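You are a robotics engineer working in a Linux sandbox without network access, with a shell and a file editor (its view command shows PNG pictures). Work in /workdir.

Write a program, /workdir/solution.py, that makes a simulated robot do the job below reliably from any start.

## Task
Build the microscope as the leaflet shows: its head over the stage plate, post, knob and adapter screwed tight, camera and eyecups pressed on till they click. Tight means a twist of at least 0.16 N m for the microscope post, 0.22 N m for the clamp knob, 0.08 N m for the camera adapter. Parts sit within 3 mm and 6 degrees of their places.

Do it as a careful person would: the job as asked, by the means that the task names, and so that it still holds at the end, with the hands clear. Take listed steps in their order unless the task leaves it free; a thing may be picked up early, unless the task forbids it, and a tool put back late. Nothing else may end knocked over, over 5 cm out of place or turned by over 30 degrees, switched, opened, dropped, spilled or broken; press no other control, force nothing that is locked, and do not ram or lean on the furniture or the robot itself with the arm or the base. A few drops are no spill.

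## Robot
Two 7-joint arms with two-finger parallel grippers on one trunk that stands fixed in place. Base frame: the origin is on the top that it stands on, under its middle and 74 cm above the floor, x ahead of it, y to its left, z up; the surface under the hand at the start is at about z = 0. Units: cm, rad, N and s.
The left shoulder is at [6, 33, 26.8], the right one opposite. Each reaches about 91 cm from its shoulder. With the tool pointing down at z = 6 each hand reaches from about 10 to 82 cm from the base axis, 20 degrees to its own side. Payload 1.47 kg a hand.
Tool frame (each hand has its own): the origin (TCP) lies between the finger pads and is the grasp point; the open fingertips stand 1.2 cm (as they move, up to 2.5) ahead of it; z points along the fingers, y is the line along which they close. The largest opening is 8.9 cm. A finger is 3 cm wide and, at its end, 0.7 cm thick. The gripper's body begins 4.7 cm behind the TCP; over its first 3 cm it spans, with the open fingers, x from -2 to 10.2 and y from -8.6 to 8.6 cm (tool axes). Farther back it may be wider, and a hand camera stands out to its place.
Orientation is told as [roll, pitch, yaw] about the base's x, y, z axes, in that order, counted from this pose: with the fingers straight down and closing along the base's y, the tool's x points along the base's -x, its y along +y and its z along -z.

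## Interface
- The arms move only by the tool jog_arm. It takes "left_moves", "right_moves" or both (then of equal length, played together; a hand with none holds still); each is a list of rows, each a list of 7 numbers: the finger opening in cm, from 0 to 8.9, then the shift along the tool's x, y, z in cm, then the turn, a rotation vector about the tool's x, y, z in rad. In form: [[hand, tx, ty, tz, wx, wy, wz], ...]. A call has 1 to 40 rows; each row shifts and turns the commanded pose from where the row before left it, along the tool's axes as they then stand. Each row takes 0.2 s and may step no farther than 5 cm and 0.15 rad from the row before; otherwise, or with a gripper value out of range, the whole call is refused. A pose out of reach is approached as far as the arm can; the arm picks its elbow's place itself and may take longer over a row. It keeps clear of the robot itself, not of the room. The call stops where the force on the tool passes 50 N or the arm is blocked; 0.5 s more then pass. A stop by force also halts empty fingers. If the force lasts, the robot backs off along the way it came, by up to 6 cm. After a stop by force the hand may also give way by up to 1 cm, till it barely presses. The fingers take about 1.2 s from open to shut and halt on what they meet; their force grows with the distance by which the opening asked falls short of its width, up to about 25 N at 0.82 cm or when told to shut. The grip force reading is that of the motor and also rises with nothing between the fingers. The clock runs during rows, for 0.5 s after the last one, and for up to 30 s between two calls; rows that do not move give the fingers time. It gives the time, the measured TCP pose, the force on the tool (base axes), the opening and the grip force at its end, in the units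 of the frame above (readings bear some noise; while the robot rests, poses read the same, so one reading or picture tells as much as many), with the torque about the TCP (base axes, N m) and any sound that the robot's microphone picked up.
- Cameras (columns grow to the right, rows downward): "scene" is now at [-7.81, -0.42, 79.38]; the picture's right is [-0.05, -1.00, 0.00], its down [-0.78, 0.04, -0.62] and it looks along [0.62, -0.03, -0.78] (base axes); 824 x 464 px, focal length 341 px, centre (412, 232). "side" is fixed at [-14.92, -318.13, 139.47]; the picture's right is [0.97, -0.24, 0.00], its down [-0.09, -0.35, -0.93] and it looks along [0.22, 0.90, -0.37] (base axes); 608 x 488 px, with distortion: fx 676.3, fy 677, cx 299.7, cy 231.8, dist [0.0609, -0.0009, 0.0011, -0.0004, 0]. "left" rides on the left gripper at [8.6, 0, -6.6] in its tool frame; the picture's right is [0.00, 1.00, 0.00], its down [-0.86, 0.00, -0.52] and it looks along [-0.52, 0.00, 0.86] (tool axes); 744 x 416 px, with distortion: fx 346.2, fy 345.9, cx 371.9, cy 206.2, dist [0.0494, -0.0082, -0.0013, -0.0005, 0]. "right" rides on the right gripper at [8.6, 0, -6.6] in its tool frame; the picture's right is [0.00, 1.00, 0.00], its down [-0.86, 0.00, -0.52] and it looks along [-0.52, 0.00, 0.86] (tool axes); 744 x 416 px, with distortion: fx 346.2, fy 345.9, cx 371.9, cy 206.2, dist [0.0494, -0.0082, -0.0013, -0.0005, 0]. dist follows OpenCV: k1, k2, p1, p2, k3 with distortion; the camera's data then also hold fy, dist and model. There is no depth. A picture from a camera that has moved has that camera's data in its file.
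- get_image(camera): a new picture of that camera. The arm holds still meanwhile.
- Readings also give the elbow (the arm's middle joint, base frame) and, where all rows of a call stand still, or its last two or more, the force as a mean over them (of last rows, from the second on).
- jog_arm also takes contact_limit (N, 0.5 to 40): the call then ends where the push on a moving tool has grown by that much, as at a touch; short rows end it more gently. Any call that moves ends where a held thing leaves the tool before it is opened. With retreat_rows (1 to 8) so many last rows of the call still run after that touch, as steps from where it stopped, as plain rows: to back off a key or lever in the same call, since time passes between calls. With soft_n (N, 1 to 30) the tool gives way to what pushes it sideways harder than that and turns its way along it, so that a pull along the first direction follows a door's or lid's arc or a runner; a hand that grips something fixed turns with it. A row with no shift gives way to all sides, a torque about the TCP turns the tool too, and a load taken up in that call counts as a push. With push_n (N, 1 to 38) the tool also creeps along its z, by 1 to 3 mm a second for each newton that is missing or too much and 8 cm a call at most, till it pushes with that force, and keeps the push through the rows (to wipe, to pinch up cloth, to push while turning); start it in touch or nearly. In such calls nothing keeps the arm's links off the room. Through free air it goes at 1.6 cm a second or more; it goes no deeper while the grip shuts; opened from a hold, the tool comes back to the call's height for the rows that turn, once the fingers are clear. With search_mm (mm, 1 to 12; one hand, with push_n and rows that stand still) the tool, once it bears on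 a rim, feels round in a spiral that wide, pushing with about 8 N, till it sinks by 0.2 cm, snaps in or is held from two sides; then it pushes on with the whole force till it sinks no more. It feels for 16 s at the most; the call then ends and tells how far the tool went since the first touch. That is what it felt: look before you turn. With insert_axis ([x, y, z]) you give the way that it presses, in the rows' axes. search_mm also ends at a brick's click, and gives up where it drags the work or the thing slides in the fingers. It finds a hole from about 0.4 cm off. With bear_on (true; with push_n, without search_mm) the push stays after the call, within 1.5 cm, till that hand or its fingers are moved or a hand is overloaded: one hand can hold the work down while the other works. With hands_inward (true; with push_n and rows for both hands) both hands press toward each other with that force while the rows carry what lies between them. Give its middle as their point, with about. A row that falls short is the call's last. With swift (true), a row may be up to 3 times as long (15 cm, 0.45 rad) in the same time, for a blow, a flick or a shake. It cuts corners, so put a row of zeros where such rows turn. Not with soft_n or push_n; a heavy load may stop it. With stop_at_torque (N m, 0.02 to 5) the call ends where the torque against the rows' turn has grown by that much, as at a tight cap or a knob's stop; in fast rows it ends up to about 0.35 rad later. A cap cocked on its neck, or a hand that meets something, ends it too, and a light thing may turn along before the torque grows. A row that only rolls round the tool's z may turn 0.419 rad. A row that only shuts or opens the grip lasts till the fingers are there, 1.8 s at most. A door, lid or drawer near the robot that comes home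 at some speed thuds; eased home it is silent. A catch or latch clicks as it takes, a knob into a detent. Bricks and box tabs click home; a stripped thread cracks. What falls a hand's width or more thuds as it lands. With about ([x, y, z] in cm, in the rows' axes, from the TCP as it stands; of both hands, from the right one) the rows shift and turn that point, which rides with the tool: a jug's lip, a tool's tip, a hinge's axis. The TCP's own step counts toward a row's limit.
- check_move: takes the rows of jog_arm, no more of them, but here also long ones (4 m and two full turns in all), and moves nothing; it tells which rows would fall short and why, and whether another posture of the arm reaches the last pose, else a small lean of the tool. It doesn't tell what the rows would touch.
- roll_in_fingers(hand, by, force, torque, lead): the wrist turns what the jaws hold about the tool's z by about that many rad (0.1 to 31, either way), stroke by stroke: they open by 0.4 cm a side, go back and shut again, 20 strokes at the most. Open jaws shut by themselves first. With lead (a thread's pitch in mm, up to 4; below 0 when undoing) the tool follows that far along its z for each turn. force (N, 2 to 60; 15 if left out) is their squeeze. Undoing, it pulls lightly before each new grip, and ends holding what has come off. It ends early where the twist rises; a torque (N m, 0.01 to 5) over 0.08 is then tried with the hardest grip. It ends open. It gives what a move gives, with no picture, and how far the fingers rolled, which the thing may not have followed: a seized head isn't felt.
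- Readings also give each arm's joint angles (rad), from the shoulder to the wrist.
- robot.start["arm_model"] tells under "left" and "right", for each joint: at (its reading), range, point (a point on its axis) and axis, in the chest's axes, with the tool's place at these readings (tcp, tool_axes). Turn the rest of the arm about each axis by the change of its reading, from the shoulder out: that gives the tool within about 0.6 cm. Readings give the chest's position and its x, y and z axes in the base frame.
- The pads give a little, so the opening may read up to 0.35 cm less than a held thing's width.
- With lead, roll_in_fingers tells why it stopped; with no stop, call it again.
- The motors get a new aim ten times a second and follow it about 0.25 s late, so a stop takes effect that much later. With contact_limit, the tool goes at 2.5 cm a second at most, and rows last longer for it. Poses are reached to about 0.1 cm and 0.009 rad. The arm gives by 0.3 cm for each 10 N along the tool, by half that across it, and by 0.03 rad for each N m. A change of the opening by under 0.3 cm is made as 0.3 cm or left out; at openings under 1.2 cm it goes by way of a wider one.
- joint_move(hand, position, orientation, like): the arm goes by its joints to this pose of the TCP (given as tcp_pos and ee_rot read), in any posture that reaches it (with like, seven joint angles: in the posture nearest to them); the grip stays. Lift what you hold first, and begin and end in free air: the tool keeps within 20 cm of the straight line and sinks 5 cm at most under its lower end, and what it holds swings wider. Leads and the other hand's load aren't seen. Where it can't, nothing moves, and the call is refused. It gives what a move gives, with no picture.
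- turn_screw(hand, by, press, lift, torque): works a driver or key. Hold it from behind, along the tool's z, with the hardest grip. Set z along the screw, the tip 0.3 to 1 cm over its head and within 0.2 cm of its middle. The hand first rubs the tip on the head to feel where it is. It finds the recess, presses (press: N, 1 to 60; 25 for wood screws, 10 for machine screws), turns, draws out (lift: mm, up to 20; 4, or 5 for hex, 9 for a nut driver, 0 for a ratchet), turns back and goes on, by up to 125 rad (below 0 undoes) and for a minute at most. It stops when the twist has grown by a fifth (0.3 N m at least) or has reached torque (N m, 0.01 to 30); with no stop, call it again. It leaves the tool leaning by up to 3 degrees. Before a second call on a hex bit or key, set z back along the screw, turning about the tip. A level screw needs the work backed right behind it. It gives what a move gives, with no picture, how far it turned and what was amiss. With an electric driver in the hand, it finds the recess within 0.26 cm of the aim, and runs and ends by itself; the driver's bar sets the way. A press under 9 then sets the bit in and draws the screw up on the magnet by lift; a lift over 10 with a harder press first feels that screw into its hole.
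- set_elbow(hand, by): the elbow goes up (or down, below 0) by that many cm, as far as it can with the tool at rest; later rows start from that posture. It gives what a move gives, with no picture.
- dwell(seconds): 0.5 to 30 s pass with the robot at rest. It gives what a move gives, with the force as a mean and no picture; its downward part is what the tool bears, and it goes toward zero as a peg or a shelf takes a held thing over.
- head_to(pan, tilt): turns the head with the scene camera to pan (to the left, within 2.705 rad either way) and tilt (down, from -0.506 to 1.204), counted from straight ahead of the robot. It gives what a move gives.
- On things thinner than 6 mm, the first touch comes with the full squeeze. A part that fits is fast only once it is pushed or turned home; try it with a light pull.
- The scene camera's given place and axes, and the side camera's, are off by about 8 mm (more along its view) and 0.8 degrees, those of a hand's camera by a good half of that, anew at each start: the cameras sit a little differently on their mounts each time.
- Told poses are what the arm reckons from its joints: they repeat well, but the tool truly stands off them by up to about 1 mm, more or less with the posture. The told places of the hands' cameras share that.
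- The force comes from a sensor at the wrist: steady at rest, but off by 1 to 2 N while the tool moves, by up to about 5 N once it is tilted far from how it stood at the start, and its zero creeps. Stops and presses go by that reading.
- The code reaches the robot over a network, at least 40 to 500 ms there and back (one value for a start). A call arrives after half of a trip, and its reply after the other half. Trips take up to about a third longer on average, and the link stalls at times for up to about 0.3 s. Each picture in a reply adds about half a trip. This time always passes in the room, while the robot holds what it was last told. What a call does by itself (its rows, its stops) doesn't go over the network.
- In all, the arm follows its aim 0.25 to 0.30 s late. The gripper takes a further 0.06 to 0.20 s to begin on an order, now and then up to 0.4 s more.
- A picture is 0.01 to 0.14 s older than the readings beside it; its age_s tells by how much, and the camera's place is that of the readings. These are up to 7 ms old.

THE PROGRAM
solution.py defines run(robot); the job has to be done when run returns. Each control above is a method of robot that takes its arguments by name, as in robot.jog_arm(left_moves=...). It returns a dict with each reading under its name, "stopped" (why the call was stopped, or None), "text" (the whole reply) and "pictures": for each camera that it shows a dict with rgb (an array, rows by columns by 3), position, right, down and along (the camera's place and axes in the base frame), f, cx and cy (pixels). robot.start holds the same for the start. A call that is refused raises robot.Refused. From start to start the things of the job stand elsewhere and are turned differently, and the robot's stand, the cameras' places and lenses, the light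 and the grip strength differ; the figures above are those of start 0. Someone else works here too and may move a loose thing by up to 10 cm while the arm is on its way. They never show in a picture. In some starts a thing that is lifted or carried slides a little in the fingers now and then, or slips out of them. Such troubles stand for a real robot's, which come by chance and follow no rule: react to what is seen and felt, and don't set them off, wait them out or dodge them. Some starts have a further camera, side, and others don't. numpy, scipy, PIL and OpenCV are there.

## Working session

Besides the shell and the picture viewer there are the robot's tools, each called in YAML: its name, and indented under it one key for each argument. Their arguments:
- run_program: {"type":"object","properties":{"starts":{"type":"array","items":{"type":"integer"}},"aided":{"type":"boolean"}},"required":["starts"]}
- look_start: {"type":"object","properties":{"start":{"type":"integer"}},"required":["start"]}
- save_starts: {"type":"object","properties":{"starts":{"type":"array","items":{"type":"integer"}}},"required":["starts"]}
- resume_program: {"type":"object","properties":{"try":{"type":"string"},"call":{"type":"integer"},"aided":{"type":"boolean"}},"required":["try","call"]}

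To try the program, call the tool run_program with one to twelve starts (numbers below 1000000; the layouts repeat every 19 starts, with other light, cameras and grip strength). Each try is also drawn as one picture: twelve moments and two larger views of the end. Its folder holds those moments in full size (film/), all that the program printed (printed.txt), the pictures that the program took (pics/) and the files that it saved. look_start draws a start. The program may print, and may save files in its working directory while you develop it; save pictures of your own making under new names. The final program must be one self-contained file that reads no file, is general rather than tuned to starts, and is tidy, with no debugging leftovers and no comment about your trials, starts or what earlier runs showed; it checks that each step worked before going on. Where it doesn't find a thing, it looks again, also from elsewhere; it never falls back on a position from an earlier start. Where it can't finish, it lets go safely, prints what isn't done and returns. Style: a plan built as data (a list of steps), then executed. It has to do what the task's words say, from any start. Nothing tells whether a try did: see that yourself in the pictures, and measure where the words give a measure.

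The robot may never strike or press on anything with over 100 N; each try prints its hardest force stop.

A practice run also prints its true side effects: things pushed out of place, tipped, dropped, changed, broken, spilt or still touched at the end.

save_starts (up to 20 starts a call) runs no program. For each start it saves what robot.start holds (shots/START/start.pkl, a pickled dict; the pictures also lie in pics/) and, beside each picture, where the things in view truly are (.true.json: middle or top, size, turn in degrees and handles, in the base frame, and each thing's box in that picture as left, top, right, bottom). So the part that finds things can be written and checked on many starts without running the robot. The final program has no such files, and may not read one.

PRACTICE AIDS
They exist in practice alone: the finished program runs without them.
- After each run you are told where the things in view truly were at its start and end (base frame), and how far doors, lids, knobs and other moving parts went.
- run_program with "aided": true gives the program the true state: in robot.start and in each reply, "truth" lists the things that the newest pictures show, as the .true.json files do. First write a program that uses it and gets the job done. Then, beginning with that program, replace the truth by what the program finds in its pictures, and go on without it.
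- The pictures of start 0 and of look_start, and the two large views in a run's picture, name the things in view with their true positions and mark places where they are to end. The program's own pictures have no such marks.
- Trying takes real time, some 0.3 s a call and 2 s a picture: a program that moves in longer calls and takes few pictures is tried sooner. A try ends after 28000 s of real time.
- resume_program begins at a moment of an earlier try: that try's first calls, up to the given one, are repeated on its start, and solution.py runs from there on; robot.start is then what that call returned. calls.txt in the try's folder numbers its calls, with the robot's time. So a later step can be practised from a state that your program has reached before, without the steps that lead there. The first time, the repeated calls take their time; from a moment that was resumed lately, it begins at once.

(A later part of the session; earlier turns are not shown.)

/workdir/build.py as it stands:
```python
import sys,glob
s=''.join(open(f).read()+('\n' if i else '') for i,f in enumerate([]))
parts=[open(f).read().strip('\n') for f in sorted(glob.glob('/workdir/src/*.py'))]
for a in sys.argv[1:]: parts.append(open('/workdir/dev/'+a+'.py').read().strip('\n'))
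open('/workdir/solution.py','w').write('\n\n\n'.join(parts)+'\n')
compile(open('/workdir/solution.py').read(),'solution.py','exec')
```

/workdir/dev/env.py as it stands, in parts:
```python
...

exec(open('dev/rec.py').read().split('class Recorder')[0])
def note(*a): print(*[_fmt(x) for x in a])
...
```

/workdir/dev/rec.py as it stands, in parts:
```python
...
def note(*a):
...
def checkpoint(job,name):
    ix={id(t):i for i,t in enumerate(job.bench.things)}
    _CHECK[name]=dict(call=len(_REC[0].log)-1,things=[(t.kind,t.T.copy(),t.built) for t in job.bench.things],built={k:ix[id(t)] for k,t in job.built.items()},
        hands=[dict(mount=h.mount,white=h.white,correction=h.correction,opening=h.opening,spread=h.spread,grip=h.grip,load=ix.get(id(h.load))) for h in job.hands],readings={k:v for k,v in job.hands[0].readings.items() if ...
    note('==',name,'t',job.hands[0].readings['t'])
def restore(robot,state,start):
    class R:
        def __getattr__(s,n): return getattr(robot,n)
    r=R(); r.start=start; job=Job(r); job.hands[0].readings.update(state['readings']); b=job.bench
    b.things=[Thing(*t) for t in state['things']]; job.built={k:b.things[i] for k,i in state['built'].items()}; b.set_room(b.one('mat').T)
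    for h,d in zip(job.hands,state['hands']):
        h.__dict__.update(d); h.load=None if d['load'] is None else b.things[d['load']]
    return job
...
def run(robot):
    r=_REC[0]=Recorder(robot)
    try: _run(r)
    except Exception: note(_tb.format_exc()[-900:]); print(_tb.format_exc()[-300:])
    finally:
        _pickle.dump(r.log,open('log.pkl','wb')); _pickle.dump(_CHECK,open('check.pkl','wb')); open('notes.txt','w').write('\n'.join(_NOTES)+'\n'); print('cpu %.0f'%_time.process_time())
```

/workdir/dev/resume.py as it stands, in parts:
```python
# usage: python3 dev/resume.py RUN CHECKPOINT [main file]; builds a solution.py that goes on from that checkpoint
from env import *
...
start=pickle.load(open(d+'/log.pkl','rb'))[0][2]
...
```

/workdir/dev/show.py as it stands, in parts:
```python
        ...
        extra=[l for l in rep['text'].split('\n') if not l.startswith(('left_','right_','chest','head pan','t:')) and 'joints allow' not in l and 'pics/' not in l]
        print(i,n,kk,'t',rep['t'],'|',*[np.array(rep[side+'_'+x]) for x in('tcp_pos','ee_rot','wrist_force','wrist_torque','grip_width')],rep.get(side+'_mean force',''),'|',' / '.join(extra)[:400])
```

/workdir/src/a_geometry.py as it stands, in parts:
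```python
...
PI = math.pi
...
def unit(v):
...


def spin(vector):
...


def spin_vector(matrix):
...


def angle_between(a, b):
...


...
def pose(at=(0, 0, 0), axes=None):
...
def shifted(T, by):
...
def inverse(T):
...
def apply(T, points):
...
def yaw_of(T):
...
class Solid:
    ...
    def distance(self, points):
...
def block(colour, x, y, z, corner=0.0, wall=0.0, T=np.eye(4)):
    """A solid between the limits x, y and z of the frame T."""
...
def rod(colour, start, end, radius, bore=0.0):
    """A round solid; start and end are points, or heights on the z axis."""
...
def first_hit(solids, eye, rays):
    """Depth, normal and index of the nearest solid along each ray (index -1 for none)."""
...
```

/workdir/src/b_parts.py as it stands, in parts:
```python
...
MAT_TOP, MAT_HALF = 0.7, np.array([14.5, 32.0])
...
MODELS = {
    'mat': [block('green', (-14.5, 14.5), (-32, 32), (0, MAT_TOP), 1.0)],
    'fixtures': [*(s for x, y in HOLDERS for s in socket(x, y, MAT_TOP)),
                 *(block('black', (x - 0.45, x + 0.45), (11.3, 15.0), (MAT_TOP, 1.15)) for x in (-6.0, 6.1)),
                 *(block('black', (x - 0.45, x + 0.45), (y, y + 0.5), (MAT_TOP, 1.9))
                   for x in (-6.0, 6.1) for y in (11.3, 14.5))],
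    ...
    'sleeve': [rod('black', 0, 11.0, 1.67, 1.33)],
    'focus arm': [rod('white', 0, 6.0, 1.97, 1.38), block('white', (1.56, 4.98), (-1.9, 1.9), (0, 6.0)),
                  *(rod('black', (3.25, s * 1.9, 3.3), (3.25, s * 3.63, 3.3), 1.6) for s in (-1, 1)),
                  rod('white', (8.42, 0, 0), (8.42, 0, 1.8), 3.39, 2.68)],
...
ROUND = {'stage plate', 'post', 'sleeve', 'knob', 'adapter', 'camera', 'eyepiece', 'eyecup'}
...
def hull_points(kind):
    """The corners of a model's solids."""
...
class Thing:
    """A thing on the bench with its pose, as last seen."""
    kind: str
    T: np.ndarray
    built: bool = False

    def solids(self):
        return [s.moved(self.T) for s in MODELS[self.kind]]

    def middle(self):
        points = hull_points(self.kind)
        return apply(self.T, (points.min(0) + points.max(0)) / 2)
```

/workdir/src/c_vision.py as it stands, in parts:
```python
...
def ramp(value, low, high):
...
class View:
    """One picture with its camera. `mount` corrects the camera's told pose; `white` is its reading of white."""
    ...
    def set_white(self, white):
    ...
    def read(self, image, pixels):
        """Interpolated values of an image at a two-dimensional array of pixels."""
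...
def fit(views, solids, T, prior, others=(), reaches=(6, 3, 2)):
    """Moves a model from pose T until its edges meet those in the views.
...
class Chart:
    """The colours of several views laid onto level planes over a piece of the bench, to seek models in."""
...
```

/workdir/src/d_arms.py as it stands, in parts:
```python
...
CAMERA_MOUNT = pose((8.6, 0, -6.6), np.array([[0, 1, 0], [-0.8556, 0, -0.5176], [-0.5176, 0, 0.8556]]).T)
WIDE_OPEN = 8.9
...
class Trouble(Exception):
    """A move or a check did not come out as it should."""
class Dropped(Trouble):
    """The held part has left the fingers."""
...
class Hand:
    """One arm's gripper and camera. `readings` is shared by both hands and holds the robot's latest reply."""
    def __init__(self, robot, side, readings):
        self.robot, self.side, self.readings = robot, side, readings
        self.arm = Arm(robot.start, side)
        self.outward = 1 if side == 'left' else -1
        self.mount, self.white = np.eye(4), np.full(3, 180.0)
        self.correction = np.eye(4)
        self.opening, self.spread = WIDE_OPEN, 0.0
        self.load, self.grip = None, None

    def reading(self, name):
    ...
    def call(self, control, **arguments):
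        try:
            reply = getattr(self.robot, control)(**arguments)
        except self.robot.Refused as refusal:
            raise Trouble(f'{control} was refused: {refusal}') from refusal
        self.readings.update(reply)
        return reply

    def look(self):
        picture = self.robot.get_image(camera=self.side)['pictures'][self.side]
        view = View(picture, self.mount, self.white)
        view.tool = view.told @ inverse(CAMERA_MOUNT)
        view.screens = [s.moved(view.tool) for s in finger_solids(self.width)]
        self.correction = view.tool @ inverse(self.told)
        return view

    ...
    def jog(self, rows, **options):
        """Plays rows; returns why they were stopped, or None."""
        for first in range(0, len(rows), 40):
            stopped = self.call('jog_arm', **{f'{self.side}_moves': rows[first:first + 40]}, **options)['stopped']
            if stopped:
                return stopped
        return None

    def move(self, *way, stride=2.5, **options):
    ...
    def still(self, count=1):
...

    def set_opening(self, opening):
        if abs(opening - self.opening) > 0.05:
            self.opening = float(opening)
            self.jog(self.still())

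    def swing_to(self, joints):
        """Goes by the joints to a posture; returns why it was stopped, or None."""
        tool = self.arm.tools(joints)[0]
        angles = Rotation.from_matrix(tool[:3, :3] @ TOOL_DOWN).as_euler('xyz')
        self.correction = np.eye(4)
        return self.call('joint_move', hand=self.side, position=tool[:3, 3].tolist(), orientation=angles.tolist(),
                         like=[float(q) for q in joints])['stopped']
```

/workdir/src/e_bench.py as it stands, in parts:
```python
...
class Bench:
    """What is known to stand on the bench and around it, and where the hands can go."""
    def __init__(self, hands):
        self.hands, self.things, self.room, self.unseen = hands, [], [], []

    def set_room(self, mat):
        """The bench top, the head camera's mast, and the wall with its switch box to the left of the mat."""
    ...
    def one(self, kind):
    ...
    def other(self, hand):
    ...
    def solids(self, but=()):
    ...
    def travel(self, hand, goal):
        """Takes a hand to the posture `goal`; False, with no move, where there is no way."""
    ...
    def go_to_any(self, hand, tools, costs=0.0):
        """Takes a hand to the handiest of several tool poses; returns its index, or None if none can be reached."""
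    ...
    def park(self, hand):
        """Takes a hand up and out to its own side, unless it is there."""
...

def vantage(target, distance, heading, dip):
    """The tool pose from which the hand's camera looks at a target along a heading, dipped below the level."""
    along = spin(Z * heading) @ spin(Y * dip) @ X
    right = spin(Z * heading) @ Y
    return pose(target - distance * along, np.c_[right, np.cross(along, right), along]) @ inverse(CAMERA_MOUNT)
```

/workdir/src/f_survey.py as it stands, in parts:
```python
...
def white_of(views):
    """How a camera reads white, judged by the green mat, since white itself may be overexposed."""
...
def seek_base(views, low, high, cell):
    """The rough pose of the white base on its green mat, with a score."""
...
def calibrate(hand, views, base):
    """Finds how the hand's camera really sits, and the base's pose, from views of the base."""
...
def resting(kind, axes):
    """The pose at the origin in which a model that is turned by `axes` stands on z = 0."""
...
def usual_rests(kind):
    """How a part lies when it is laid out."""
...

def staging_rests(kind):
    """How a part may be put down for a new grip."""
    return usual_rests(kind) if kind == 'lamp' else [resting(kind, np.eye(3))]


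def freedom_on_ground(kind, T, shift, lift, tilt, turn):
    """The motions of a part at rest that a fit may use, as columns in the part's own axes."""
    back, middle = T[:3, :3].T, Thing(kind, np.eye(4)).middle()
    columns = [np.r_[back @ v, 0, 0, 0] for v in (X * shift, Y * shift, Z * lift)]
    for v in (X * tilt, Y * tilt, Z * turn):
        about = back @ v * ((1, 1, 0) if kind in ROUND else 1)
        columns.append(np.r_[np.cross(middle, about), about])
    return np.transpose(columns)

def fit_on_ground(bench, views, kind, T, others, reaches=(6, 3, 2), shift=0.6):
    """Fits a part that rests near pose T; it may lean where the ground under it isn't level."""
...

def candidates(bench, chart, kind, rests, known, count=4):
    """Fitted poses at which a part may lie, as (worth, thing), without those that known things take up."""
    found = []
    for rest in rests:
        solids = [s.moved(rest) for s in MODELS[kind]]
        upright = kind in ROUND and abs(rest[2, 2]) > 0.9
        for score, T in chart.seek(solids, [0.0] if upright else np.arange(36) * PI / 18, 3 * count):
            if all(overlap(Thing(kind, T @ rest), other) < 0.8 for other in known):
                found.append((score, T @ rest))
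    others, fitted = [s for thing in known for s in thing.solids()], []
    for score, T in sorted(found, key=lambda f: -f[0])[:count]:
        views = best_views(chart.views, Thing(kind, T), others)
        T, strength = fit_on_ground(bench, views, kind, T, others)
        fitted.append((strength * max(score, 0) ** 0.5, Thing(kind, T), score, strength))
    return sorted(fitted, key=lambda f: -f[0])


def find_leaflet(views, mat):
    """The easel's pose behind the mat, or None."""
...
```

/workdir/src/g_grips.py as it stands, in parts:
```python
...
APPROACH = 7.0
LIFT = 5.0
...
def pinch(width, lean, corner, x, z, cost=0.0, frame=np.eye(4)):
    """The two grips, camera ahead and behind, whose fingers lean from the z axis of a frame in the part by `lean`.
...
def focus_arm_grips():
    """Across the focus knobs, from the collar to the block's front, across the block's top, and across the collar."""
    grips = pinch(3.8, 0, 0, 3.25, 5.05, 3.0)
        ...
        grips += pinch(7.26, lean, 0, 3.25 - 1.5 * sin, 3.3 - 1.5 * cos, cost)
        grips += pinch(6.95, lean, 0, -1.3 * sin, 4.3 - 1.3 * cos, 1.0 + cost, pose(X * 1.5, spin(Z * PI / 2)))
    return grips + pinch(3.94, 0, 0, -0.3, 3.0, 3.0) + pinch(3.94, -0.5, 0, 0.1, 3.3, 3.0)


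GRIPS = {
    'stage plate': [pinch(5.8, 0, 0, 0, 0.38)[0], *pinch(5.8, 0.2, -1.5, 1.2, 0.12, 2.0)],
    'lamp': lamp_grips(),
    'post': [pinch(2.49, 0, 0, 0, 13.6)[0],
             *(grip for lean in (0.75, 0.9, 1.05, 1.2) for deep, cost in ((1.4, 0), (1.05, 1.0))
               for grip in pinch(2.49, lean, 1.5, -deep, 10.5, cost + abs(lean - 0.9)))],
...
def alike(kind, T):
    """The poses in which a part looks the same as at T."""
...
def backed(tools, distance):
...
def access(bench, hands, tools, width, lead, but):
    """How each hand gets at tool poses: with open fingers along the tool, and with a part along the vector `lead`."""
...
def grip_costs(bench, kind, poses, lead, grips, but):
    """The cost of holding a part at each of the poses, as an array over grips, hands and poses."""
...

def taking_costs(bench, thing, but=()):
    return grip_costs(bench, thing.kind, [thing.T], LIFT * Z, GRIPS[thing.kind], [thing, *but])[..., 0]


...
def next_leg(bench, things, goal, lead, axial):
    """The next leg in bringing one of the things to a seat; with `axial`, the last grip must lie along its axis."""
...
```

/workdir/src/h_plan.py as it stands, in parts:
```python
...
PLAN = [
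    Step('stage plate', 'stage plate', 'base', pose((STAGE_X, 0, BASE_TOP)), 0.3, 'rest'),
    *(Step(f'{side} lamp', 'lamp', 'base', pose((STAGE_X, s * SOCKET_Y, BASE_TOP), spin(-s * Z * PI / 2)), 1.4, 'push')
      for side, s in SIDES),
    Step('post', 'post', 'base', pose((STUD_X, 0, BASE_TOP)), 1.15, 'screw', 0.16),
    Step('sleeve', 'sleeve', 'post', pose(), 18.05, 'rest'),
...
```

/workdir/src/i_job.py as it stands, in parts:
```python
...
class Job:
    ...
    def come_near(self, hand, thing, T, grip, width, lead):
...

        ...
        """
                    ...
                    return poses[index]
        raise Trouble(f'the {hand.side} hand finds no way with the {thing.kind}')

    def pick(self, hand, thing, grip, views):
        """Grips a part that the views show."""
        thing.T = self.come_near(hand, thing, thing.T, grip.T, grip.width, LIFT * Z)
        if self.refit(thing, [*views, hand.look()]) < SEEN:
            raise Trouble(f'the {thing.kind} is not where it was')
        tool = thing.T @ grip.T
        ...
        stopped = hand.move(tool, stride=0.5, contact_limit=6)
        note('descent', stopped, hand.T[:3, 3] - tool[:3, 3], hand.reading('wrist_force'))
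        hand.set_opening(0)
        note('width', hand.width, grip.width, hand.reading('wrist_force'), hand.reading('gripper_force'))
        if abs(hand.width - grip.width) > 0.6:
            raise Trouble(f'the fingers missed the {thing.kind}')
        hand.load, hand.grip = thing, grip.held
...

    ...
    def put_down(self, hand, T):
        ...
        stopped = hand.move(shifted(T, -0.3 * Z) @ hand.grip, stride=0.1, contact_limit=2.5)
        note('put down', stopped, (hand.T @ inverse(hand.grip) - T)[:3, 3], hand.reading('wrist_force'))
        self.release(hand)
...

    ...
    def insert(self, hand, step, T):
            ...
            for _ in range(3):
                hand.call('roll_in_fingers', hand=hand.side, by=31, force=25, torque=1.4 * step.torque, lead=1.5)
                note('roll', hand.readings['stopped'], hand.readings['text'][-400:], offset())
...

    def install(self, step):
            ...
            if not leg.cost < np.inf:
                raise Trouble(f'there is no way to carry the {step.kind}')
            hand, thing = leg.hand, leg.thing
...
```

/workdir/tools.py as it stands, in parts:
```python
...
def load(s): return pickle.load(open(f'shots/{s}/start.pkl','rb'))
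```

View /workdir/pics/m1.png

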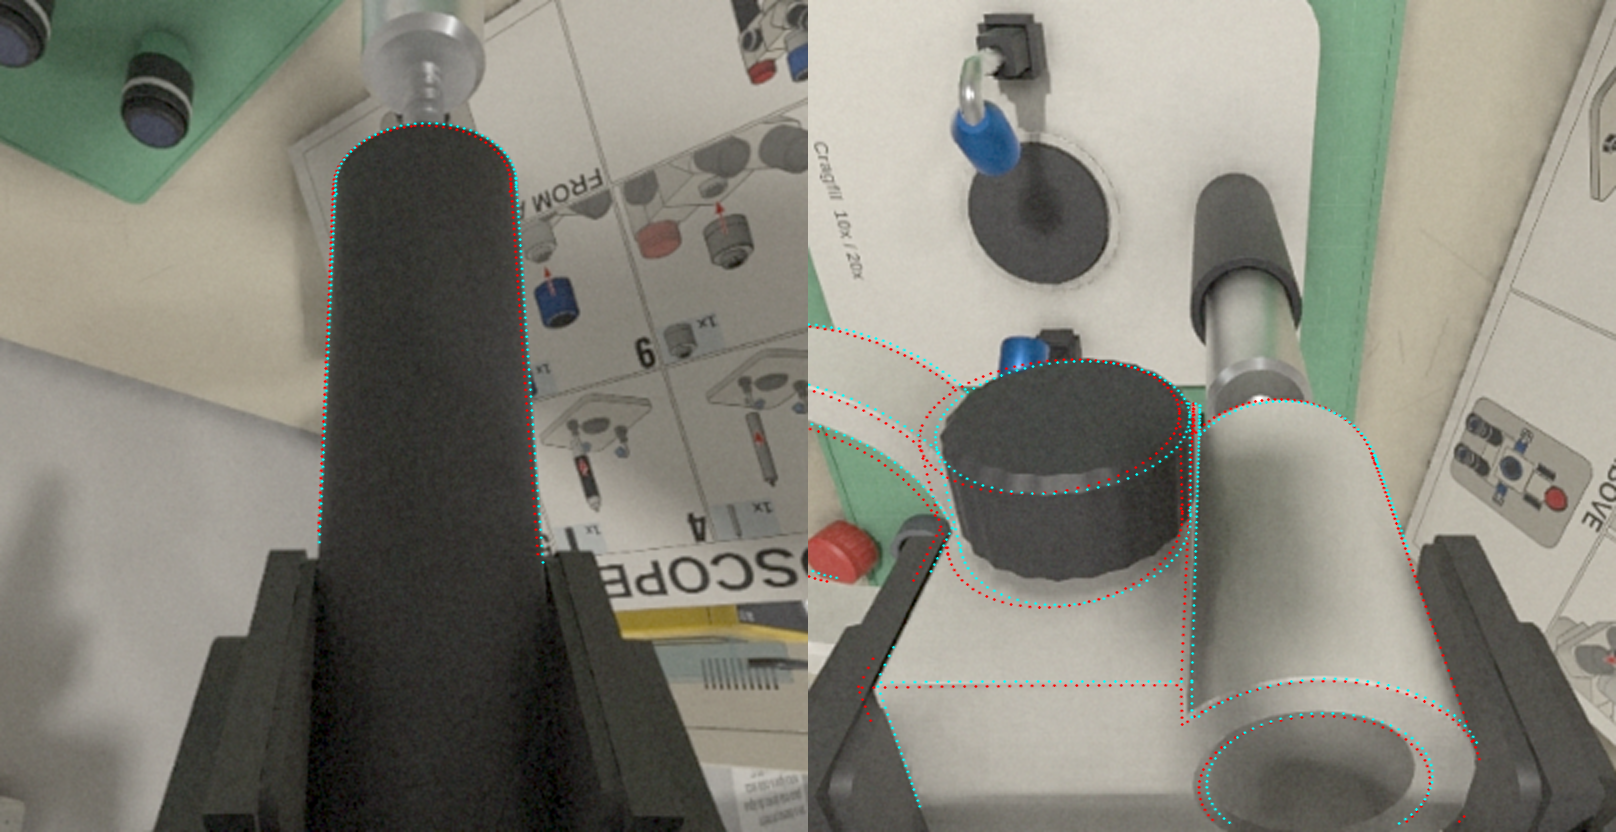

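```bash
cd /workdir && cp -r src /tmp/src_v1 && python3 - <<'E'
p='src/b_parts.py'; s=open(p).read()
s=s.replace('''    """A thing on the bench with its pose, as last seen."""
    kind: str
    T: np.ndarray
    built: bool = False
''','''    """A thing on the bench with its pose, as last seen; `sunk` is how far it must be drawn along its axis to be free."""
    kind: str
    T: np.ndarray
    built: bool = False
    sunk: float = 0.0
''')
s=s.replace("rod('white', 0, 6.0, 1.97, 1.38), block('white', (1.56, 4.98)","rod('white', 0, 6.0, 1.97, 1.34), block('white', (1.6, 4.88)")
s=s.replace("rod('black', (3.25, s * 1.9, 3.3), (3.25, s * 3.63, 3.3), 1.6)","rod('black', (3.25, s * 2.2, 3.3), (3.25, s * 3.63, 3.3), 1.6)")
open(p,'w').write(s)

p='src/g_grips.py'; s=open(p).read()
s=s.replace("pinch(6.95, lean, 0, -1.3 * sin, 4.3 - 1.3 * cos, 1.0 + cost, pose(X * 1.5, spin(Z * PI / 2)))","pinch(6.82, lean, 0, -1.3 * sin, 4.3 - 1.3 * cos, 1.0 + cost, pose(X * 1.45, spin(Z * PI / 2)))")
s=s.replace('''def taking_costs(bench, thing, but=()):
    return grip_costs(bench, thing.kind, [thing.T], LIFT * Z, GRIPS[thing.kind], [thing, *but])[..., 0]''','''def way_out(thing):
    """The straight way on which a part is lifted from where it is."""
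    return thing.T[:3, 2] * (thing.sunk + 1.5) if thing.sunk else LIFT * Z


def taking_costs(bench, thing, but=()):
    return grip_costs(bench, thing.kind, [thing.T], way_out(thing), GRIPS[thing.kind], [thing, *but])[..., 0]''')
open(p,'w').write(s)

p='src/f_survey.py'; s=open(p).read()
s=s.replace('''def staging_rests(kind):
    """How a part may be put down for a new grip."""
    return usual_rests(kind) if kind == 'lamp' else [resting(kind, np.eye(3))]
''','''def staging_rests(kind):
    """How a part may be put down for a new grip."""
    return usual_rests(kind) if kind == 'lamp' else [resting(kind, np.eye(3))]


def fallen_rests(kind):
    """How a part may lie after a fall."""
    if kind == 'lamp':
        return usual_rests(kind)
    turns = [0 * X, Y * PI / 2] + ([] if kind in ('sleeve', 'stage plate') else [Y * PI])
    turns += [] if kind in ROUND else [-Y * PI / 2, X * PI / 2, -X * PI / 2]
    return [resting(kind, spin(turn)) for turn in turns]
''')
s=s.replace("fitted.append((strength * max(score, 0) ** 0.5, Thing(kind, T), score, strength))\n    return sorted(fitted, key=lambda f: -f[0])",
"fitted.append((strength * max(score, 0) ** 0.5, strength, T))\n    return max(fitted, key=lambda f: f[0], default=(0, 0.0, None))[1:]")
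s=s.replace('''def candidates(bench, chart, kind, rests, known, count=4):
    """Fitted poses at which a part may lie, as (worth, thing), without those that known things take up."""''','''def seek_part(bench, chart, kind, rests, known, count=4):
    """How well a part is seen at its likeliest place that no known thing takes up, and its fitted pose there."""''')
s=s.replace("others, fitted = [s for thing in known for s in thing.solids()], []","others, fitted = [s for thing in known for s in thing.solids()], []")
open(p,'w').write(s)

p='src/d_arms.py'; s=open(p).read()
s=s.replace('''        self.readings.update(reply)
        return reply
''','''        self.readings.update(reply)
        return reply

    def check_load(self):
        if self.load and self.width < self.load_width - 0.6:
            raise Dropped(f'the {self.load.kind} has slipped out of the fingers')
''')
s=s.replace("self.load, self.grip = None, None","self.load, self.grip, self.load_width = None, None, 0.0")
s=s.replace('''            if stopped:
                return stopped
        return None
''','''            self.check_load()
            if stopped:
                return stopped
        return None
''')
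s=s.replace('''    def set_opening(self, opening):''','''    def press(self, direction, force, rows=3, **options):
        """Creeps along a direction of the base frame until the tool pushes with the force."""
        return self.jog(self.still(rows), push_n=force, insert_axis=(self.T[:3, :3].T @ direction).tolist(), **options)

    def set_opening(self, opening):''')
s=s.replace('''        return self.call('joint_move', hand=self.side, position=tool[:3, 3].tolist(), orientation=angles.tolist(),
                         like=[float(q) for q in joints])['stopped']''','''        reply = self.call('joint_move', hand=self.side, position=tool[:3, 3].tolist(), orientation=angles.tolist(),
                          like=[float(q) for q in joints])
        self.check_load()
        return reply['stopped']''')
open(p,'w').write(s)
p='dev/rec.py'; s=open(p).read()
s=s.replace("spread=h.spread,","spread=h.spread,load_width=h.load_width,").replace("(t.kind,t.T.copy(),t.built)","(t.kind,t.T.copy(),t.built,t.sunk)").replace("for k,t in job.built.items()","for k,t in job.bench.built.items()").replace("job.built={k:","b.built={k:")
open(p,'w').write(s)
p='dev/resume.py'; s=open(p).read(); s=s.replace("job.built","job.bench.built"); open(p,'w').write(s)
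p='src/e_bench.py'; s=open(p).read()
s=s.replace("self.hands, self.things, self.room, self.unseen = hands, [], [], []","self.hands, self.things, self.room, self.unseen = hands, [], [], []\n        self.built = {}")
open(p,'w').write(s)
E
rm src/i_job.py
cat > src/i_lookout.py <<'E'

# ---------------------------------------------------------------- looking

SEEKING_ORDER = ('head', 'focus arm', 'sleeve', 'post', 'camera', 'knob', 'stage plate', 'eyepiece', 'eyepiece',
                 'adapter', 'lamp', 'lamp', 'eyecup', 'eyecup')
SEEN, WELL_SEEN = 0.2, 0.32


class Lookout:
    """Takes the hand cameras to where they see well, and keeps the bench's poses up to date."""

    def __init__(self, bench):
        self.bench = bench

    def look_along(self, hand, target, distance, heading, dip):
        """A view from about the given direction, or None."""
        changes = [(turn, -rise) for turn in (0, 0.3, -0.3, 0.6, -0.6) for rise in (0, 0.1, 0.2)]
        tools = [vantage(target, distance, heading + turn, dip + sink) for turn, sink in changes]
        index = self.bench.go_to_any(hand, tools, np.abs(changes) @ (6, 10))
        return None if index is None else hand.look()

    def look_at(self, hand, thing, earlier=(), distance=18.0):
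        """A view of a thing from a free side, unlike the sides that the `earlier` eyes see it from."""
        middle, others = thing.middle(), self.bench.solids([thing])
        points = apply(thing.T, hull_points(thing.kind)[::9])
        distance += 0.5 * np.linalg.norm(np.ptp(points, axis=0))
        tools = [vantage(middle, distance + farther, heading, dip) for farther in (0, 7)
                 for heading in np.arange(12) * PI / 6 for dip in (0.6, 0.8, 1.0, 1.25)]
        costs = []
        for tool in tools:
            eye = (tool @ CAMERA_MOUNT)[:3, 3]
            hidden = first_hit(others, eye, unit(points - eye))[0] < np.linalg.norm(points - eye, axis=1) - 0.5
            alike_view = sum(ramp(angle_between(eye - middle, other - middle), 0.9, 0.2) for other in earlier)
            costs.append(8 * hidden.mean() + 4 * alike_view + 0.2 * np.linalg.norm(eye - middle))
        if self.bench.go_to_any(hand, tools, np.array(costs)) is None:
            raise Trouble(f'the {hand.side} hand finds no view of the {thing.kind}')
        return hand.look()

    def look_twice(self, hand, thing):
        first = self.look_at(hand, thing)
        return [first, self.look_at(hand, thing, [first.eye])]

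    def sweep(self, hand):
        """Views of the hand's half of the bench."""
        side, mat = hand.outward, self.bench.one('mat').T
        stations = ((0, 24, 38, side * PI / 2, 1.3), (-12, 24, 36, PI, 1.2), (0, 26, 38, -side * PI / 2, 1.3),
                    (10, 22, 34, 0, 1.15))
        views = [self.look_along(hand, apply(mat, (x, side * y + 2, 0)), *rest) for x, y, *rest in stations]
        return [view for view in views if view]

    def whole_chart(self, views):
        middle = self.bench.one('mat').T[:2, 3]
        return Chart(views, middle + (-30, -42), middle + (25, 50), 0.25, self.bench.ground)

    def survey(self, scene):
        """Finds the base, calibrates both hand cameras on it, and finds the leaflet and the parts."""
        bench = self.bench
        scene.set_white(white_of([scene]))
        base = pose(seek_base([scene], (25, -45), (80, 45), 0.5)[1][:3, 3])
        mat = shifted(base, -Z * MAT_TOP)
        bench.set_room(mat)
        bench.things = [Thing('mat', mat), Thing('base', base, True)]
        bench.unseen = [block('white', (-27, 24), (-42, 48), (0, 13), T=mat),
                        *(s.moved(pose((mat[0, 3] - 25, y, 0))) for y in (-4, 4) for s in MODELS['leaflet'])]
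        views = []
        for hand in sorted(bench.hands, key=lambda hand: abs(hand.T[1, 3] - mat[1, 3])):
            bench.give_way_to(hand)
            headings = (-hand.outward * PI / 2, PI, hand.outward * PI / 2)
            own = [view for heading in headings if (view := self.look_along(hand, apply(mat, 2 * Z), 28, heading, 1.3))]
            base, strength = calibrate(hand, own, base)
            if strength < 0.4:
                raise Trouble('the base is not to be seen')
            views += own + self.sweep(hand)
        base = pose((*base[:2, 3], MAT_TOP), spin(Z * yaw_of(base)))
        mat = shifted(base, -Z * MAT_TOP)
        bench.built['base'] = Thing('base', base, True)
        bench.things = [Thing('mat', mat)]
        chart = self.whole_chart(views)
        known = [bench.built['base'], Thing('fixtures', mat), Thing('leaflet', find_leaflet(views, mat))]
        for kind in SEEKING_ORDER:
            strength, T = seek_part(bench, chart, kind, usual_rests(kind), known)
            note('found', kind, T[:3, 3], strength)
            known.append(Thing(kind, T))
        bench.things, bench.unseen = bench.things + known, []

    def refit(self, thing, views):
        """Corrects a loose part's pose by close views; returns how well it is seen."""
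        others = self.bench.solids([thing])
        if thing.sunk:
            T, strength = fit(views, MODELS[thing.kind], thing.T, freedom_on_ground(thing.kind, thing.T, 0.3, 0.5, 0.1, 0.1),
                              others, (8, 4, 2))
        else:
            T, strength = fit_on_ground(self.bench, views, thing.kind, thing.T, others, (8, 4, 2), 0.4)
        note('refit', thing.kind, (T - thing.T)[:3, 3], 'up', T[2, :3], strength)
        if strength >= SEEN:
            thing.T = T
        return strength

    def seek_near(self, thing, views, reach, rests):
        """How well a part is seen at its likeliest place within `reach` of where it was, and its pose there."""
        bench, middle = self.bench, thing.middle()[:2]
        known = [other for other in bench.things if other is not thing and other.kind != 'mat']
        strength, T = seek_part(bench, Chart(views, middle - reach, middle + reach, 0.25, bench.ground), thing.kind, rests, known, 6)
        note('seek', thing.kind, None if T is None else T[:3, 2:].T, strength)
        return strength, T

    def find_again(self, thing, hand):
        """Looks for a part that has moved or fallen: first around where it was, then over the whole bench."""
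        bench, rests = self.bench, fallen_rests(thing.kind) + usual_rests(thing.kind) * (thing.kind == 'post')
        target = np.r_[thing.middle()[:2], 1.0]
        bench.unseen = [block('white', (-14, 14), (-14, 14), (0, 12), T=pose(target))]
        try:
            views = [view for heading in (PI, hand.outward * PI / 2, -hand.outward * PI / 2)
                     if (view := self.look_along(hand, target, 34, heading, 1.25))]
            strength, T = self.seek_near(thing, views, 17, rests) if views else (0.0, None)
            if strength < WELL_SEEN:
                for sweeper in (hand, bench.other(hand)):
                    bench.give_way_to(sweeper)
                    views += self.sweep(sweeper)
                strength, T = self.seek_near(Thing(thing.kind, bench.one('mat').T), views, 48, rests)
        finally:
            bench.unseen = []
        if strength < SEEN:
            raise Trouble(f'the {thing.kind} is not to be found')
        thing.T, thing.sunk = T, 0.0

    def examine(self, hand, thing):
        """Finds a loose part's exact pose from two close views, and returns them."""
        for _ in range(2):
            self.bench.give_way_to(hand)
            views = self.look_twice(hand, thing)
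            strength = self.refit(thing, views)
            if strength < 0.45 and not thing.sunk:
                other_strength, T = self.seek_near(thing, views, 13, fallen_rests(thing.kind))
                if other_strength > max(strength + 0.05, SEEN):
                    thing.T = T
                    strength = self.refit(thing, views)
            if strength >= SEEN:
                return views
            self.find_again(thing, hand)
        raise Trouble(f'the {thing.kind} is not seen clearly')

    def refit_microscope(self, views, place, others=()):
        """Corrects the pose of all that is built so far, as one body, by its parts near a place."""
        bench, frame = self.bench, pose(place)
        near = [s.moved(inverse(frame)) for thing in bench.built.values() for s in thing.solids()]
        near = [s for s in near if s.distance(np.zeros(3)) < 12]
        loose = bench.solids([*bench.built.values(), bench.one('mat')])
        T, strength = fit(views, near, frame, np.array([0.3, 0.3, 0.08, 0.002, 0.002, 0.02]), [*loose, *others], (8, 4, 2))
        note('microscope', (T - frame)[:3, 3], yaw_of(T), strength)
        if strength >= SEEN:
            for thing in bench.built.values():
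                thing.T = T @ inverse(frame) @ thing.T
        return strength

    def refit_load(self, hand, view):
        """Corrects how the held part sits between the fingers; returns how well it is seen.

        One view tells distance poorly, so a small change along the line of sight is not believed.
        """
        thing, grip = hand.load, hand.grip
        at, axes = grip[:3, 3], grip[:3, :3].T
        shifts = [np.r_[axis * size, 0, 0, 0] for axis, size in zip(axes, (0.3, 0.1, 0.3))]
        turns = [np.r_[np.cross(at, axis), axis] * size for axis, size in zip(axes, (0.01, 0.06, 0.01))]
        was = view.tool @ inverse(grip)
        T, strength = fit([view], MODELS[thing.kind], was, np.transpose(shifts + turns), (), (12, 6, 3, 2))
        moved, sight = apply(T, at) - apply(was, at), unit(apply(was, at) - view.eye)
        T = shifted(T, -sight * (moved @ sight) * ramp(np.linalg.norm(moved), 0.45, 0.25))
        change = inverse(view.tool) @ T @ grip
        note('load', thing.kind, change[:3, 3], spin_vector(change[:3, :3]), 'sight', moved @ sight, strength)
        if strength >= SEEN:
            hand.grip = inverse(T) @ view.tool
        return strength
E
cat > src/j_job.py <<'E'

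# ---------------------------------------------------------------- doing the job


class Job:
    """Carries the parts and joins them."""

    def __init__(self, robot):
        readings = dict(robot.start)
        self.hands = [Hand(robot, side, readings) for side in ('left', 'right')]
        self.bench = Bench(self.hands)
        self.lookout = Lookout(self.bench)

    # ---- carrying

    def come_near(self, hand, thing, T, grip, width, lead):
        """Takes a hand to where its straight way to a part's pose T begins; returns the variant of T that it chose."""
        poses = alike(thing.kind, T)
        [result] = access(self.bench, [hand], poses @ grip, width, lead, [thing])
        joints = result.shut_joints if hand.load else result.open_joints
        cost = result.cost + 0.1 * np.abs(joints - hand.joints).sum(1)
        for index in np.argsort(cost)[:4]:
            if np.isfinite(cost[index]):
                if not hand.load:
                    hand.set_opening(result.opening[index])
                if self.bench.travel(hand, joints[index]):
                    hand.spread = result.opening[index] - width
                    return poses[index]
        raise Trouble(f'the {hand.side} hand finds no way with the {thing.kind}')

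    def grasp(self, hand, thing, grip, views):
        """Grips a part that the views show."""
        thing.T = self.come_near(hand, thing, thing.T, grip.T, grip.width, way_out(thing))
        view, middle = hand.look(), thing.middle()
        if self.lookout.refit(thing, [view]) < SEEN or np.linalg.norm(thing.middle() - middle) > 0.6:
            raise Trouble(f'the {thing.kind} is not where it was')
        self.lookout.refit(thing, [view, view, *views[-1:]])
        tool = thing.T @ grip.T
        hand.move(backed(tool, 3.5), stride=1.0, contact_limit=6)
        stopped = hand.move(tool, stride=0.5, contact_limit=6)
        note('descent', stopped, hand.T[:3, 3] - tool[:3, 3], hand.reading('wrist_force'))
        miss = inverse(tool) @ hand.T
        hand.set_opening(0)
        note('width', hand.width, grip.width, hand.reading('wrist_force'), hand.reading('gripper_force'))
        if abs(hand.width - grip.width) > 0.6:
            raise Trouble(f'the fingers missed the {thing.kind}')
        hand.load, hand.load_width, hand.grip = thing, hand.width, grip.held @ pose(miss[:3, 3] * (1, 0, 1))

    def lift(self, hand):
        hand.move(shifted(hand.T, way_out(hand.load)), stride=0.8)
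        hand.load.sunk = 0.0
        note('lifted', hand.readings['stopped'], hand.width, hand.reading('wrist_force'))

    def release(self, hand):
        hand.load.T = hand.T @ inverse(hand.grip)
        hand.load = None
        hand.set_opening(min(hand.load_width + hand.spread, WIDE_OPEN))
        hand.move(backed(hand.T, APPROACH), stride=1.2)

    def put_down(self, hand, T):
        thing = hand.load
        T = self.come_near(hand, thing, T, hand.grip, hand.width, LIFT * Z)
        self.lookout.refit_load(hand, hand.look())
        hand.move(shifted(T, 0.6 * Z) @ hand.grip, stride=1.0)
        stopped = hand.move(shifted(T, -0.3 * Z) @ hand.grip, stride=0.1, contact_limit=2.5)
        hand.press(-Z, 1.5)
        note('put down', (stopped or '')[:20], (hand.T @ inverse(hand.grip) - T)[:3, 3], hand.reading('wrist_force'))
        self.release(hand)
        thing.T = T

    # ---- joining

    def seat_of(self, step):
        return self.bench.built[step.host].T @ step.seat

    def insert(self, hand, step, T):
        thing, lead = hand.load, T[:3, 2] * (step.depth + 1.5)
        variant = inverse(self.seat_of(step)) @ self.come_near(hand, thing, T, hand.grip, hand.width, lead)
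        checkpoint(self, step.name + ' hover')
        view = hand.look()
        self.lookout.refit_load(hand, view)
        self.lookout.refit_microscope([view], T[:3, 3] + lead, [s.moved(view.tool @ inverse(hand.grip)) for s in MODELS[thing.kind]])
        goal = self.seat_of(step) @ variant
        axis = goal[:3, 2]

        def tool(height):
            return shifted(goal, axis * height) @ hand.grip

        def offset():
            return (inverse(goal) @ hand.T @ inverse(hand.grip))[:3, 3]

        def rep(tag):
            note(tag, (hand.readings['stopped'] or '')[15:100], offset(), hand.reading('wrist_force'), hand.reading('wrist_torque'), hand.width, [l for l in hand.readings['text'].split('\n') if 'sound' in l or 'click' in l or 'rolled' in l])

        hand.move(tool(step.depth + 0.4), stride=0.5)
        rep('above')
        hand.move(tool(0), stride=0.2 if step.depth < 5 else 0.5, contact_limit=4, soft_n=1.5)
        rep('insert')
        hand.press(-axis, 3)
        rep('press')
        checkpoint(self, step.name + ' touch')
        if offset()[2] > max(0.3, 0.6 * step.depth) and step.join != 'click':
            hand.press(-axis, 8, search_mm=4)
            rep('search')
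        if step.join == 'click':
            for force in (8, 14, 20, 28):
                hand.press(-axis, force, 5)
                rep(f'press {force}')
        if step.join == 'screw':
            hand.load = None
            for _ in range(3):
                hand.call('roll_in_fingers', hand=hand.side, by=31, force=25, torque=1.4 * step.torque, lead=1.5)
                rep('roll')
                if hand.readings['stopped']:
                    break
            hand.load = thing
        self.release(hand)
        thing.T, thing.sunk = goal, step.depth

    def install(self, step):
        bench = self.bench
        things, examined = bench.loose(step.kind), {}
        for _ in range(9):
            goal = self.seat_of(step)
            leg = next_leg(bench, things, goal, goal[:3, 2] * (step.depth + 1.5), step.join == 'screw')
            if not leg.cost < np.inf:
                raise Trouble(f'there is no way to carry the {step.kind}')
            hand, thing = leg.hand, leg.thing
            note('leg', thing.kind, hand.side, GRIPS[thing.kind].index(leg.grip), leg.cost, leg.T[:3, 3], leg.in_seat)
            if (hand, thing) not in examined:
                examined[hand, thing] = self.lookout.examine(hand, thing)
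                continue
            bench.give_way_to(hand)
            self.grasp(hand, thing, leg.grip, examined[hand, thing])
            self.lift(hand)
            examined = {}
            if leg.in_seat:
                self.insert(hand, step, leg.T)
            else:
                self.put_down(hand, leg.T)
            if leg.T is goal:
                break
            things = [thing] if thing in things and leg.cost > 0 else things
        views = self.lookout.look_twice(hand, thing)
        self.lookout.refit_microscope(views, thing.middle())
        thing.T = self.seat_of(step)
        T, strength = fit(views, MODELS[thing.kind], thing.T, freedom_on_ground(thing.kind, thing.T, 0.3, 0.3, 0.05, 0.1),
                          bench.solids([thing]))
        change = inverse(thing.T) @ T
        note('seated', step.name, change[:3, 3], spin_vector(change[:3, :3]), strength)
        thing.T, thing.built = T, True
        bench.built[step.name] = thing


def run(robot):
    job = Job(robot)
    job.lookout.survey(View(robot.start['pictures']['scene']))
    for step in PLAN:
        checkpoint(job, step.name)
        job.install(step)
E
python3 - <<'E'
p='/workdir/src/e_bench.py'; s=open(p).read()
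s=s.replace('''

def vantage(''','''
    def give_way_to(self, hand):
        self.park(self.other(hand))


def vantage(''')
open(p,'w').write(s)
E
python3 dev/resume.py 10 'clamp knob'
```

```text
010_start23 call 216 refused before 0 t 523.1
```

resume_program:
  try: "010_start23"
  call: 216

```text
start 23: the program ran to its end; ended at 575 s after 32 calls; force stops 0; side effects: none; picture: runs/012_start23/film.png
truly, at the start (base frame, cm): stage plate middle [45.2, 32.5, 1.1], turned 130.0 degrees; spot lamp middle [56.4, -23.5, 1.5], turned -53.0 degrees; spot lamp middle [65.9, -3.7, 1.5], turned -39.0 degrees; spacer sleeve middle [60.6, -13.8, 6.2], turned 102.0 degrees; focus arm middle [45.9, -13.5, 3.7], turned 90.0 degrees; microscope head middle [45.2, -24.2, 6.6], turned 90.0 degrees; eyepiece middle [41.5, 21.5, 3.2], turned 90.0 degrees; eyepiece middle [48.0, 21.5, 3.2], turned 90.0 degrees; microscope post middle [51.3, 15.2, 2.4], turned 90.0 degrees; clamp knob middle [67.1, 22.1, 1.4], turned 10.0 degrees; eyecup middle [54.7, 21.5, 1.5], turned 90.0 degrees; eyecup middle [61.5, 21.5, 1.5], turned 90.0 degrees; camera adapter middle [68.8, 13.1, 1.9], turned -106.0 degrees; microscope camera middle [53.1, 35.4, 2.3], turned -84.0 degrees; microscope leaflet middle [20.7, 3.4, 13.3], turned 82.0 degrees; microscope base middle [51.5, 2.0, 2.2], turned 90.0 degrees
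truly, at the end (base frame, cm): stage plate middle [51.8, 1.7, 2.7], turned 98.0 degrees; spot lamp middle [51.6, -3.2, 6.1], turned 88.0 degrees; spot lamp middle [52.0, 6.7, 6.1], turned -92.0 degrees; spacer sleeve middle [43.4, 2.0, 7.8], turned 144.0 degrees; focus arm middle [48.3, 2.1, 16.2], turned 91.0 degrees; microscope head middle [45.2, -24.2, 6.6], turned 90.0 degrees; eyepiece middle [41.5, 21.5, 3.2], turned 90.0 degrees; eyepiece middle [48.0, 21.5, 3.2], turned 90.0 degrees; microscope post middle [43.4, 2.0, 11.4], turned 131.0 degrees; clamp knob middle [47.7, -16.7, 1.7], turned -61.0 degrees; eyecup middle [54.7, 21.5, 1.5], turned 90.0 degrees; eyecup middle [61.5, 21.5, 1.5], turned 90.0 degrees; camera adapter middle [68.8, 13.1, 1.9], turned -106.0 degrees; microscope camera middle [53.1, 35.4, 2.3], turned -83.0 degrees; microscope base middle [51.2, 1.8, 2.2], turned 88.0 degrees; work tray middle [51.5, 2.0, 1.1], turned 90.0 degrees
on.py", line 1685, in install
    self.grasp(hand, thing, leg.grip, examined[hand, thing])
    ~~~~~~~~~~^^^^^^^^^^^^^^^^^^^^^^^^^^^^^^^^^^^^^^^^^^^^^^
  File "solution.py", line 1597, in grasp
    raise Trouble(f'the fingers missed the {thing.kind}')
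<run_path>.Trouble: the fingers missed the knob

cpu 7
```

```bash
cd /workdir && cut -c1-330 runs/012*/notes.txt
```

```text
[0] == clamp knob t 523.10
[0] leg knob left 0 2.19 [43.42  2.05 19.33] True
[4] refit knob [-0.67 -0.07  0.28] up [-0.33 -0.    0.94] 0.65
[4] leg knob left 1 5.27 [ 53.02 -14.47   0.7 ] False
[7] refit knob [-0.02  0.11  0.14] up [0.35 0.16 0.92] 0.70
[7] refit knob [-0.05  0.03 -0.09] up [0.35 0.14 0.93] 0.68
[9] descent None [-0.04  0.04 -0.03] [ 0.7 -0.2 -0.4]
[10] width 3.60 3.56 [0.4 0.1 0.5] 26.7
[11] lifted None 3.60 [ 0.4 -0.2 -0.8]
[14] load knob [-0.03 -0.   -0.04] [-0.    0.03 -0.  ] sight 0.14 0.58
[17] put down stopped in row 9 (le [ 0.04  0.05 -0.01] [0.3 0.4 3.3]
[19] leg knob right 0 0.61 [43.42  2.05 19.33] True
[26] refit knob [-0.11 -0.04 -0.03] up [-0.01  0.01  1.  ] 0.63
[26] leg knob right 0 0.74 [43.42  2.05 19.33] True
[29] refit knob [0.04 0.02 0.06] up [ 0.01 -0.    1.  ] 0.61
[29] refit knob [-0.04 -0.01 -0.05] up [ 0.02 -0.01  1.  ] 0.65
[31] descent None [ 0.06 -0.   -0.  ] [ 0.1 -0.1 -0.2]
[32] width 0.00 3.56 [ 0.  -0.2 -0.2] 21.9
[32] Traceback (most recent call last): /   File "solution.py", line 1766, in run /     try: _run(r) /          ~~~~^^^ /   File "solution.py", line 1723, in run /     go(restore(robot,state,start),'clamp knob') /     ~~^^^^^^^^^^^^^^^^^^^^^^^^^^^^^^^^^^^^^^^^^ /   File "solution.py", line 1718, in go /     checkpoint(job,step.n
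```

```bash
cd /workdir && python3 - <<'E'
p='src/j_job.py'; s=open(p).read()
a=s.index('        tool = thing.T @ grip.T\n'); b=s.index('    def lift(')
s=s[:a]+'''        tool, opening = thing.T @ grip.T, hand.opening
        if not hand.move(backed(tool, 3.5), stride=1.0, contact_limit=6):
            hand.move(tool, stride=0.5, contact_limit=6)
        miss = inverse(tool) @ hand.T
        note('descent', hand.readings['stopped'], miss[:3, 3], hand.reading('wrist_force'))
        if np.linalg.norm(miss[:3, 3]) < 0.5 and self.lookout.refit(thing, [hand.look()]) >= SEEN:
            hand.set_opening(0)
            note('width', hand.width, grip.width, hand.reading('wrist_force'), hand.reading('gripper_force'))
            if abs(hand.width - grip.width) < 0.6:
                hand.load, hand.load_width, hand.grip = thing, hand.width, grip.held @ pose(miss[:3, 3] * (1, 0, 1))
                return
        hand.set_opening(opening)
        hand.move(backed(tool, APPROACH), stride=1.2)
        raise Trouble(f'the fingers missed the {thing.kind}')

'''+s[b:]
a=s.index('    def install('); b=s.index('        views = self.lookout.look_twice(hand, thing)')
s=s[:a]+'''    def recover(self, trouble):
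        for hand in self.hands:
            thing = hand.load
            if thing and isinstance(trouble, Dropped):
                thing.T, hand.load = hand.T @ inverse(hand.grip), None
                hand.move(shifted(hand.T, 4 * Z), stride=1.0, contact_limit=8)
                hand.set_opening(WIDE_OPEN)
                self.lookout.find_again(thing, hand)

    def install(self, step):
        bench = self.bench
        things, examined = bench.loose(step.kind), {}
        for _ in range(16):
            goal = self.seat_of(step)
            leg = next_leg(bench, things, goal, goal[:3, 2] * (step.depth + 1.5), step.join == 'screw')
            if not leg.cost < np.inf:
                raise Trouble(f'there is no way to carry the {step.kind}')
            hand, thing = leg.hand, leg.thing
            note('leg', thing.kind, hand.side, GRIPS[thing.kind].index(leg.grip), leg.cost, leg.T[:3, 3], leg.in_seat)
            try:
                if (hand, thing) not in examined:
                    examined[hand, thing] = self.lookout.examine(hand, thing)
                    continue
                bench.give_way_to(hand)
                self.grasp(hand, thing, leg.grip, examined[hand, thing])
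                self.lift(hand)
                examined = {}
                if leg.in_seat:
                    self.insert(hand, step, leg.T)
                else:
                    self.put_down(hand, leg.T)
            except Trouble as trouble:
                note('TROUBLE', trouble, hand.readings['stopped'])
                examined = {}
                self.recover(trouble)
                continue
            if leg.T is goal:
                break
            things = [thing] if thing in things and leg.cost > 0 else things
        else:
            raise Trouble('too many tries')
'''+s[b:]
open(p,'w').write(s)
p='dev/rec.py'; s=open(p).read()
s=s.replace("note(_tb.format_exc()[-900:]); print(_tb.format_exc()[-300:])","note(_tb.format_exc()[-500:]); print(_tb.format_exc()[-100:])")
open(p,'w').write(s)
E
python3 dev/resume.py 10 'clamp knob'
```

```text
010_start23 call 216 refused before 0 t 523.1
```

resume_program:
  try: "010_start23"
  call: 216

```text
start 23: the program ran to its end; ended at 585 s after 38 calls; force stops 0; side effects: none; picture: runs/013_start23/film.png
truly, at the start (base frame, cm): stage plate middle [45.2, 32.5, 1.1], turned 130.0 degrees; spot lamp middle [56.4, -23.5, 1.5], turned -53.0 degrees; spot lamp middle [65.9, -3.7, 1.5], turned -39.0 degrees; spacer sleeve middle [60.6, -13.8, 6.2], turned 102.0 degrees; focus arm middle [45.9, -13.5, 3.7], turned 90.0 degrees; microscope head middle [45.2, -24.2, 6.6], turned 90.0 degrees; eyepiece middle [41.5, 21.5, 3.2], turned 90.0 degrees; eyepiece middle [48.0, 21.5, 3.2], turned 90.0 degrees; microscope post middle [51.3, 15.2, 2.4], turned 90.0 degrees; clamp knob middle [67.1, 22.1, 1.4], turned 10.0 degrees; eyecup middle [54.7, 21.5, 1.5], turned 90.0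 degrees; eyecup middle [61.5, 21.5, 1.5], turned 90.0 degrees; camera adapter middle [68.8, 13.1, 1.9], turned -106.0 degrees; microscope camera middle [53.1, 35.4, 2.3], turned -84.0 degrees; microscope leaflet middle [20.7, 3.4, 13.3], turned 82.0 degrees; microscope base middle [51.5, 2.0, 2.2], turned 90.0 degrees
truly, at the end (base frame, cm): stage plate middle [51.8, 1.7, 2.7], turned 98.0 degrees; spot lamp middle [51.6, -3.2, 6.1], turned 88.0 degrees; spot lamp middle [52.0, 6.7, 6.1], turned -92.0 degrees; spacer sleeve middle [43.4, 2.0, 7.8], turned 144.0 degrees; focus arm middle [48.3, 2.1, 16.2], turned 91.0 degrees; microscope head middle [45.2, -24.2, 6.6], turned 90.0 degrees; eyepiece middle [41.5, 21.5, 3.2], turned 90.0 degrees; eyepiece middle [48.0, 21.5, 3.2], turned 90.0 degrees; microscope post middle [43.4, 2.0, 11.4], turned 131.0 degrees; clamp knob middle [47.6, -16.6, 1.7], turned -61.0 degrees; eyecup middle [54.7, 21.5, 1.5], turned 90.0 degrees; eyecup middle [61.5, 21.5, 1.5], turned 90.0 degrees; camera adapter middle [68.8, 13.1, 1.9], turned -106.0 degrees; microscope camera middle [53.1, 35.4, 2.3], turned -83.0 degrees; microscope base middle [51.2, 1.8, 2.2], turned 88.0 degrees; work tray middle [51.5, 2.0, 1.1], turned 90.0 degrees
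(f'there is no way to carry the {step.kind}')
<run_path>.Trouble: there is no way to carry the knob

cpu 9
```

```bash
cd /workdir && cut -c1-230 runs/013*/notes.txt | tail -n +14
```

```text
[27] refit knob [-0.2   0.01 -0.03] up [-0.01  0.01  1.  ] 0.63
[27] leg knob right 0 0.71 [43.42  2.05 19.33] True
[30] refit knob [ 0.05 -0.01  0.05] up [ 0.01 -0.01  1.  ] 0.63
[30] refit knob [-0.01  0.   -0.  ] up [ 0.01 -0.01  1.  ] 0.66
[32] descent None [ 0.05 -0.06  0.04] [ 0.1 -0.2 -0.2]
[33] refit knob [ 0.11 -0.06 -0.01] up [ 0.01 -0.01  1.  ] 0.02
[34] TROUBLE the fingers missed the knob None
[34] leg knob right 0 0.68 [43.42  2.05 19.33] True
[38] refit knob [ 0.07 -0.04 -0.01] up [ 0.01 -0.01  1.  ] 0.01
[38] seek knob [[ -0.01  -0.02  -1.  ] /  [ 47.36 -16.54   2.48]] 0.53
[38] refit knob [ 0.  0. -0.] up [ 0.01 -0.03 -1.  ] 0.53
[38] solution.py", line 1787, in run /     try: _run(r) /          ~~~~^^^ /   File "solution.py", line 1744, in run /     go(restore(robot,state,start),'clamp knob') /     ~~^^^^^^^^^^^^^^^^^^^^^^^^^^^^^^^^^^^^^^^^^ /   File "sol
```

```bash
cd /workdir && python3 - <<'E'
p='src/f_survey.py'; s=open(p).read()
s=s.replace("fitted.append((strength * max(score, 0) ** 0.5, strength, T))","fitted.append((strength * max(score, 0) ** 0.5 * (1.15 if T[2, 2] > 0.8 else 1), strength, T))")
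open(p,'w').write(s)
E
python3 dev/resume.py 10 'clamp knob'
```

```text
010_start23 call 216 refused before 0 t 523.1
```

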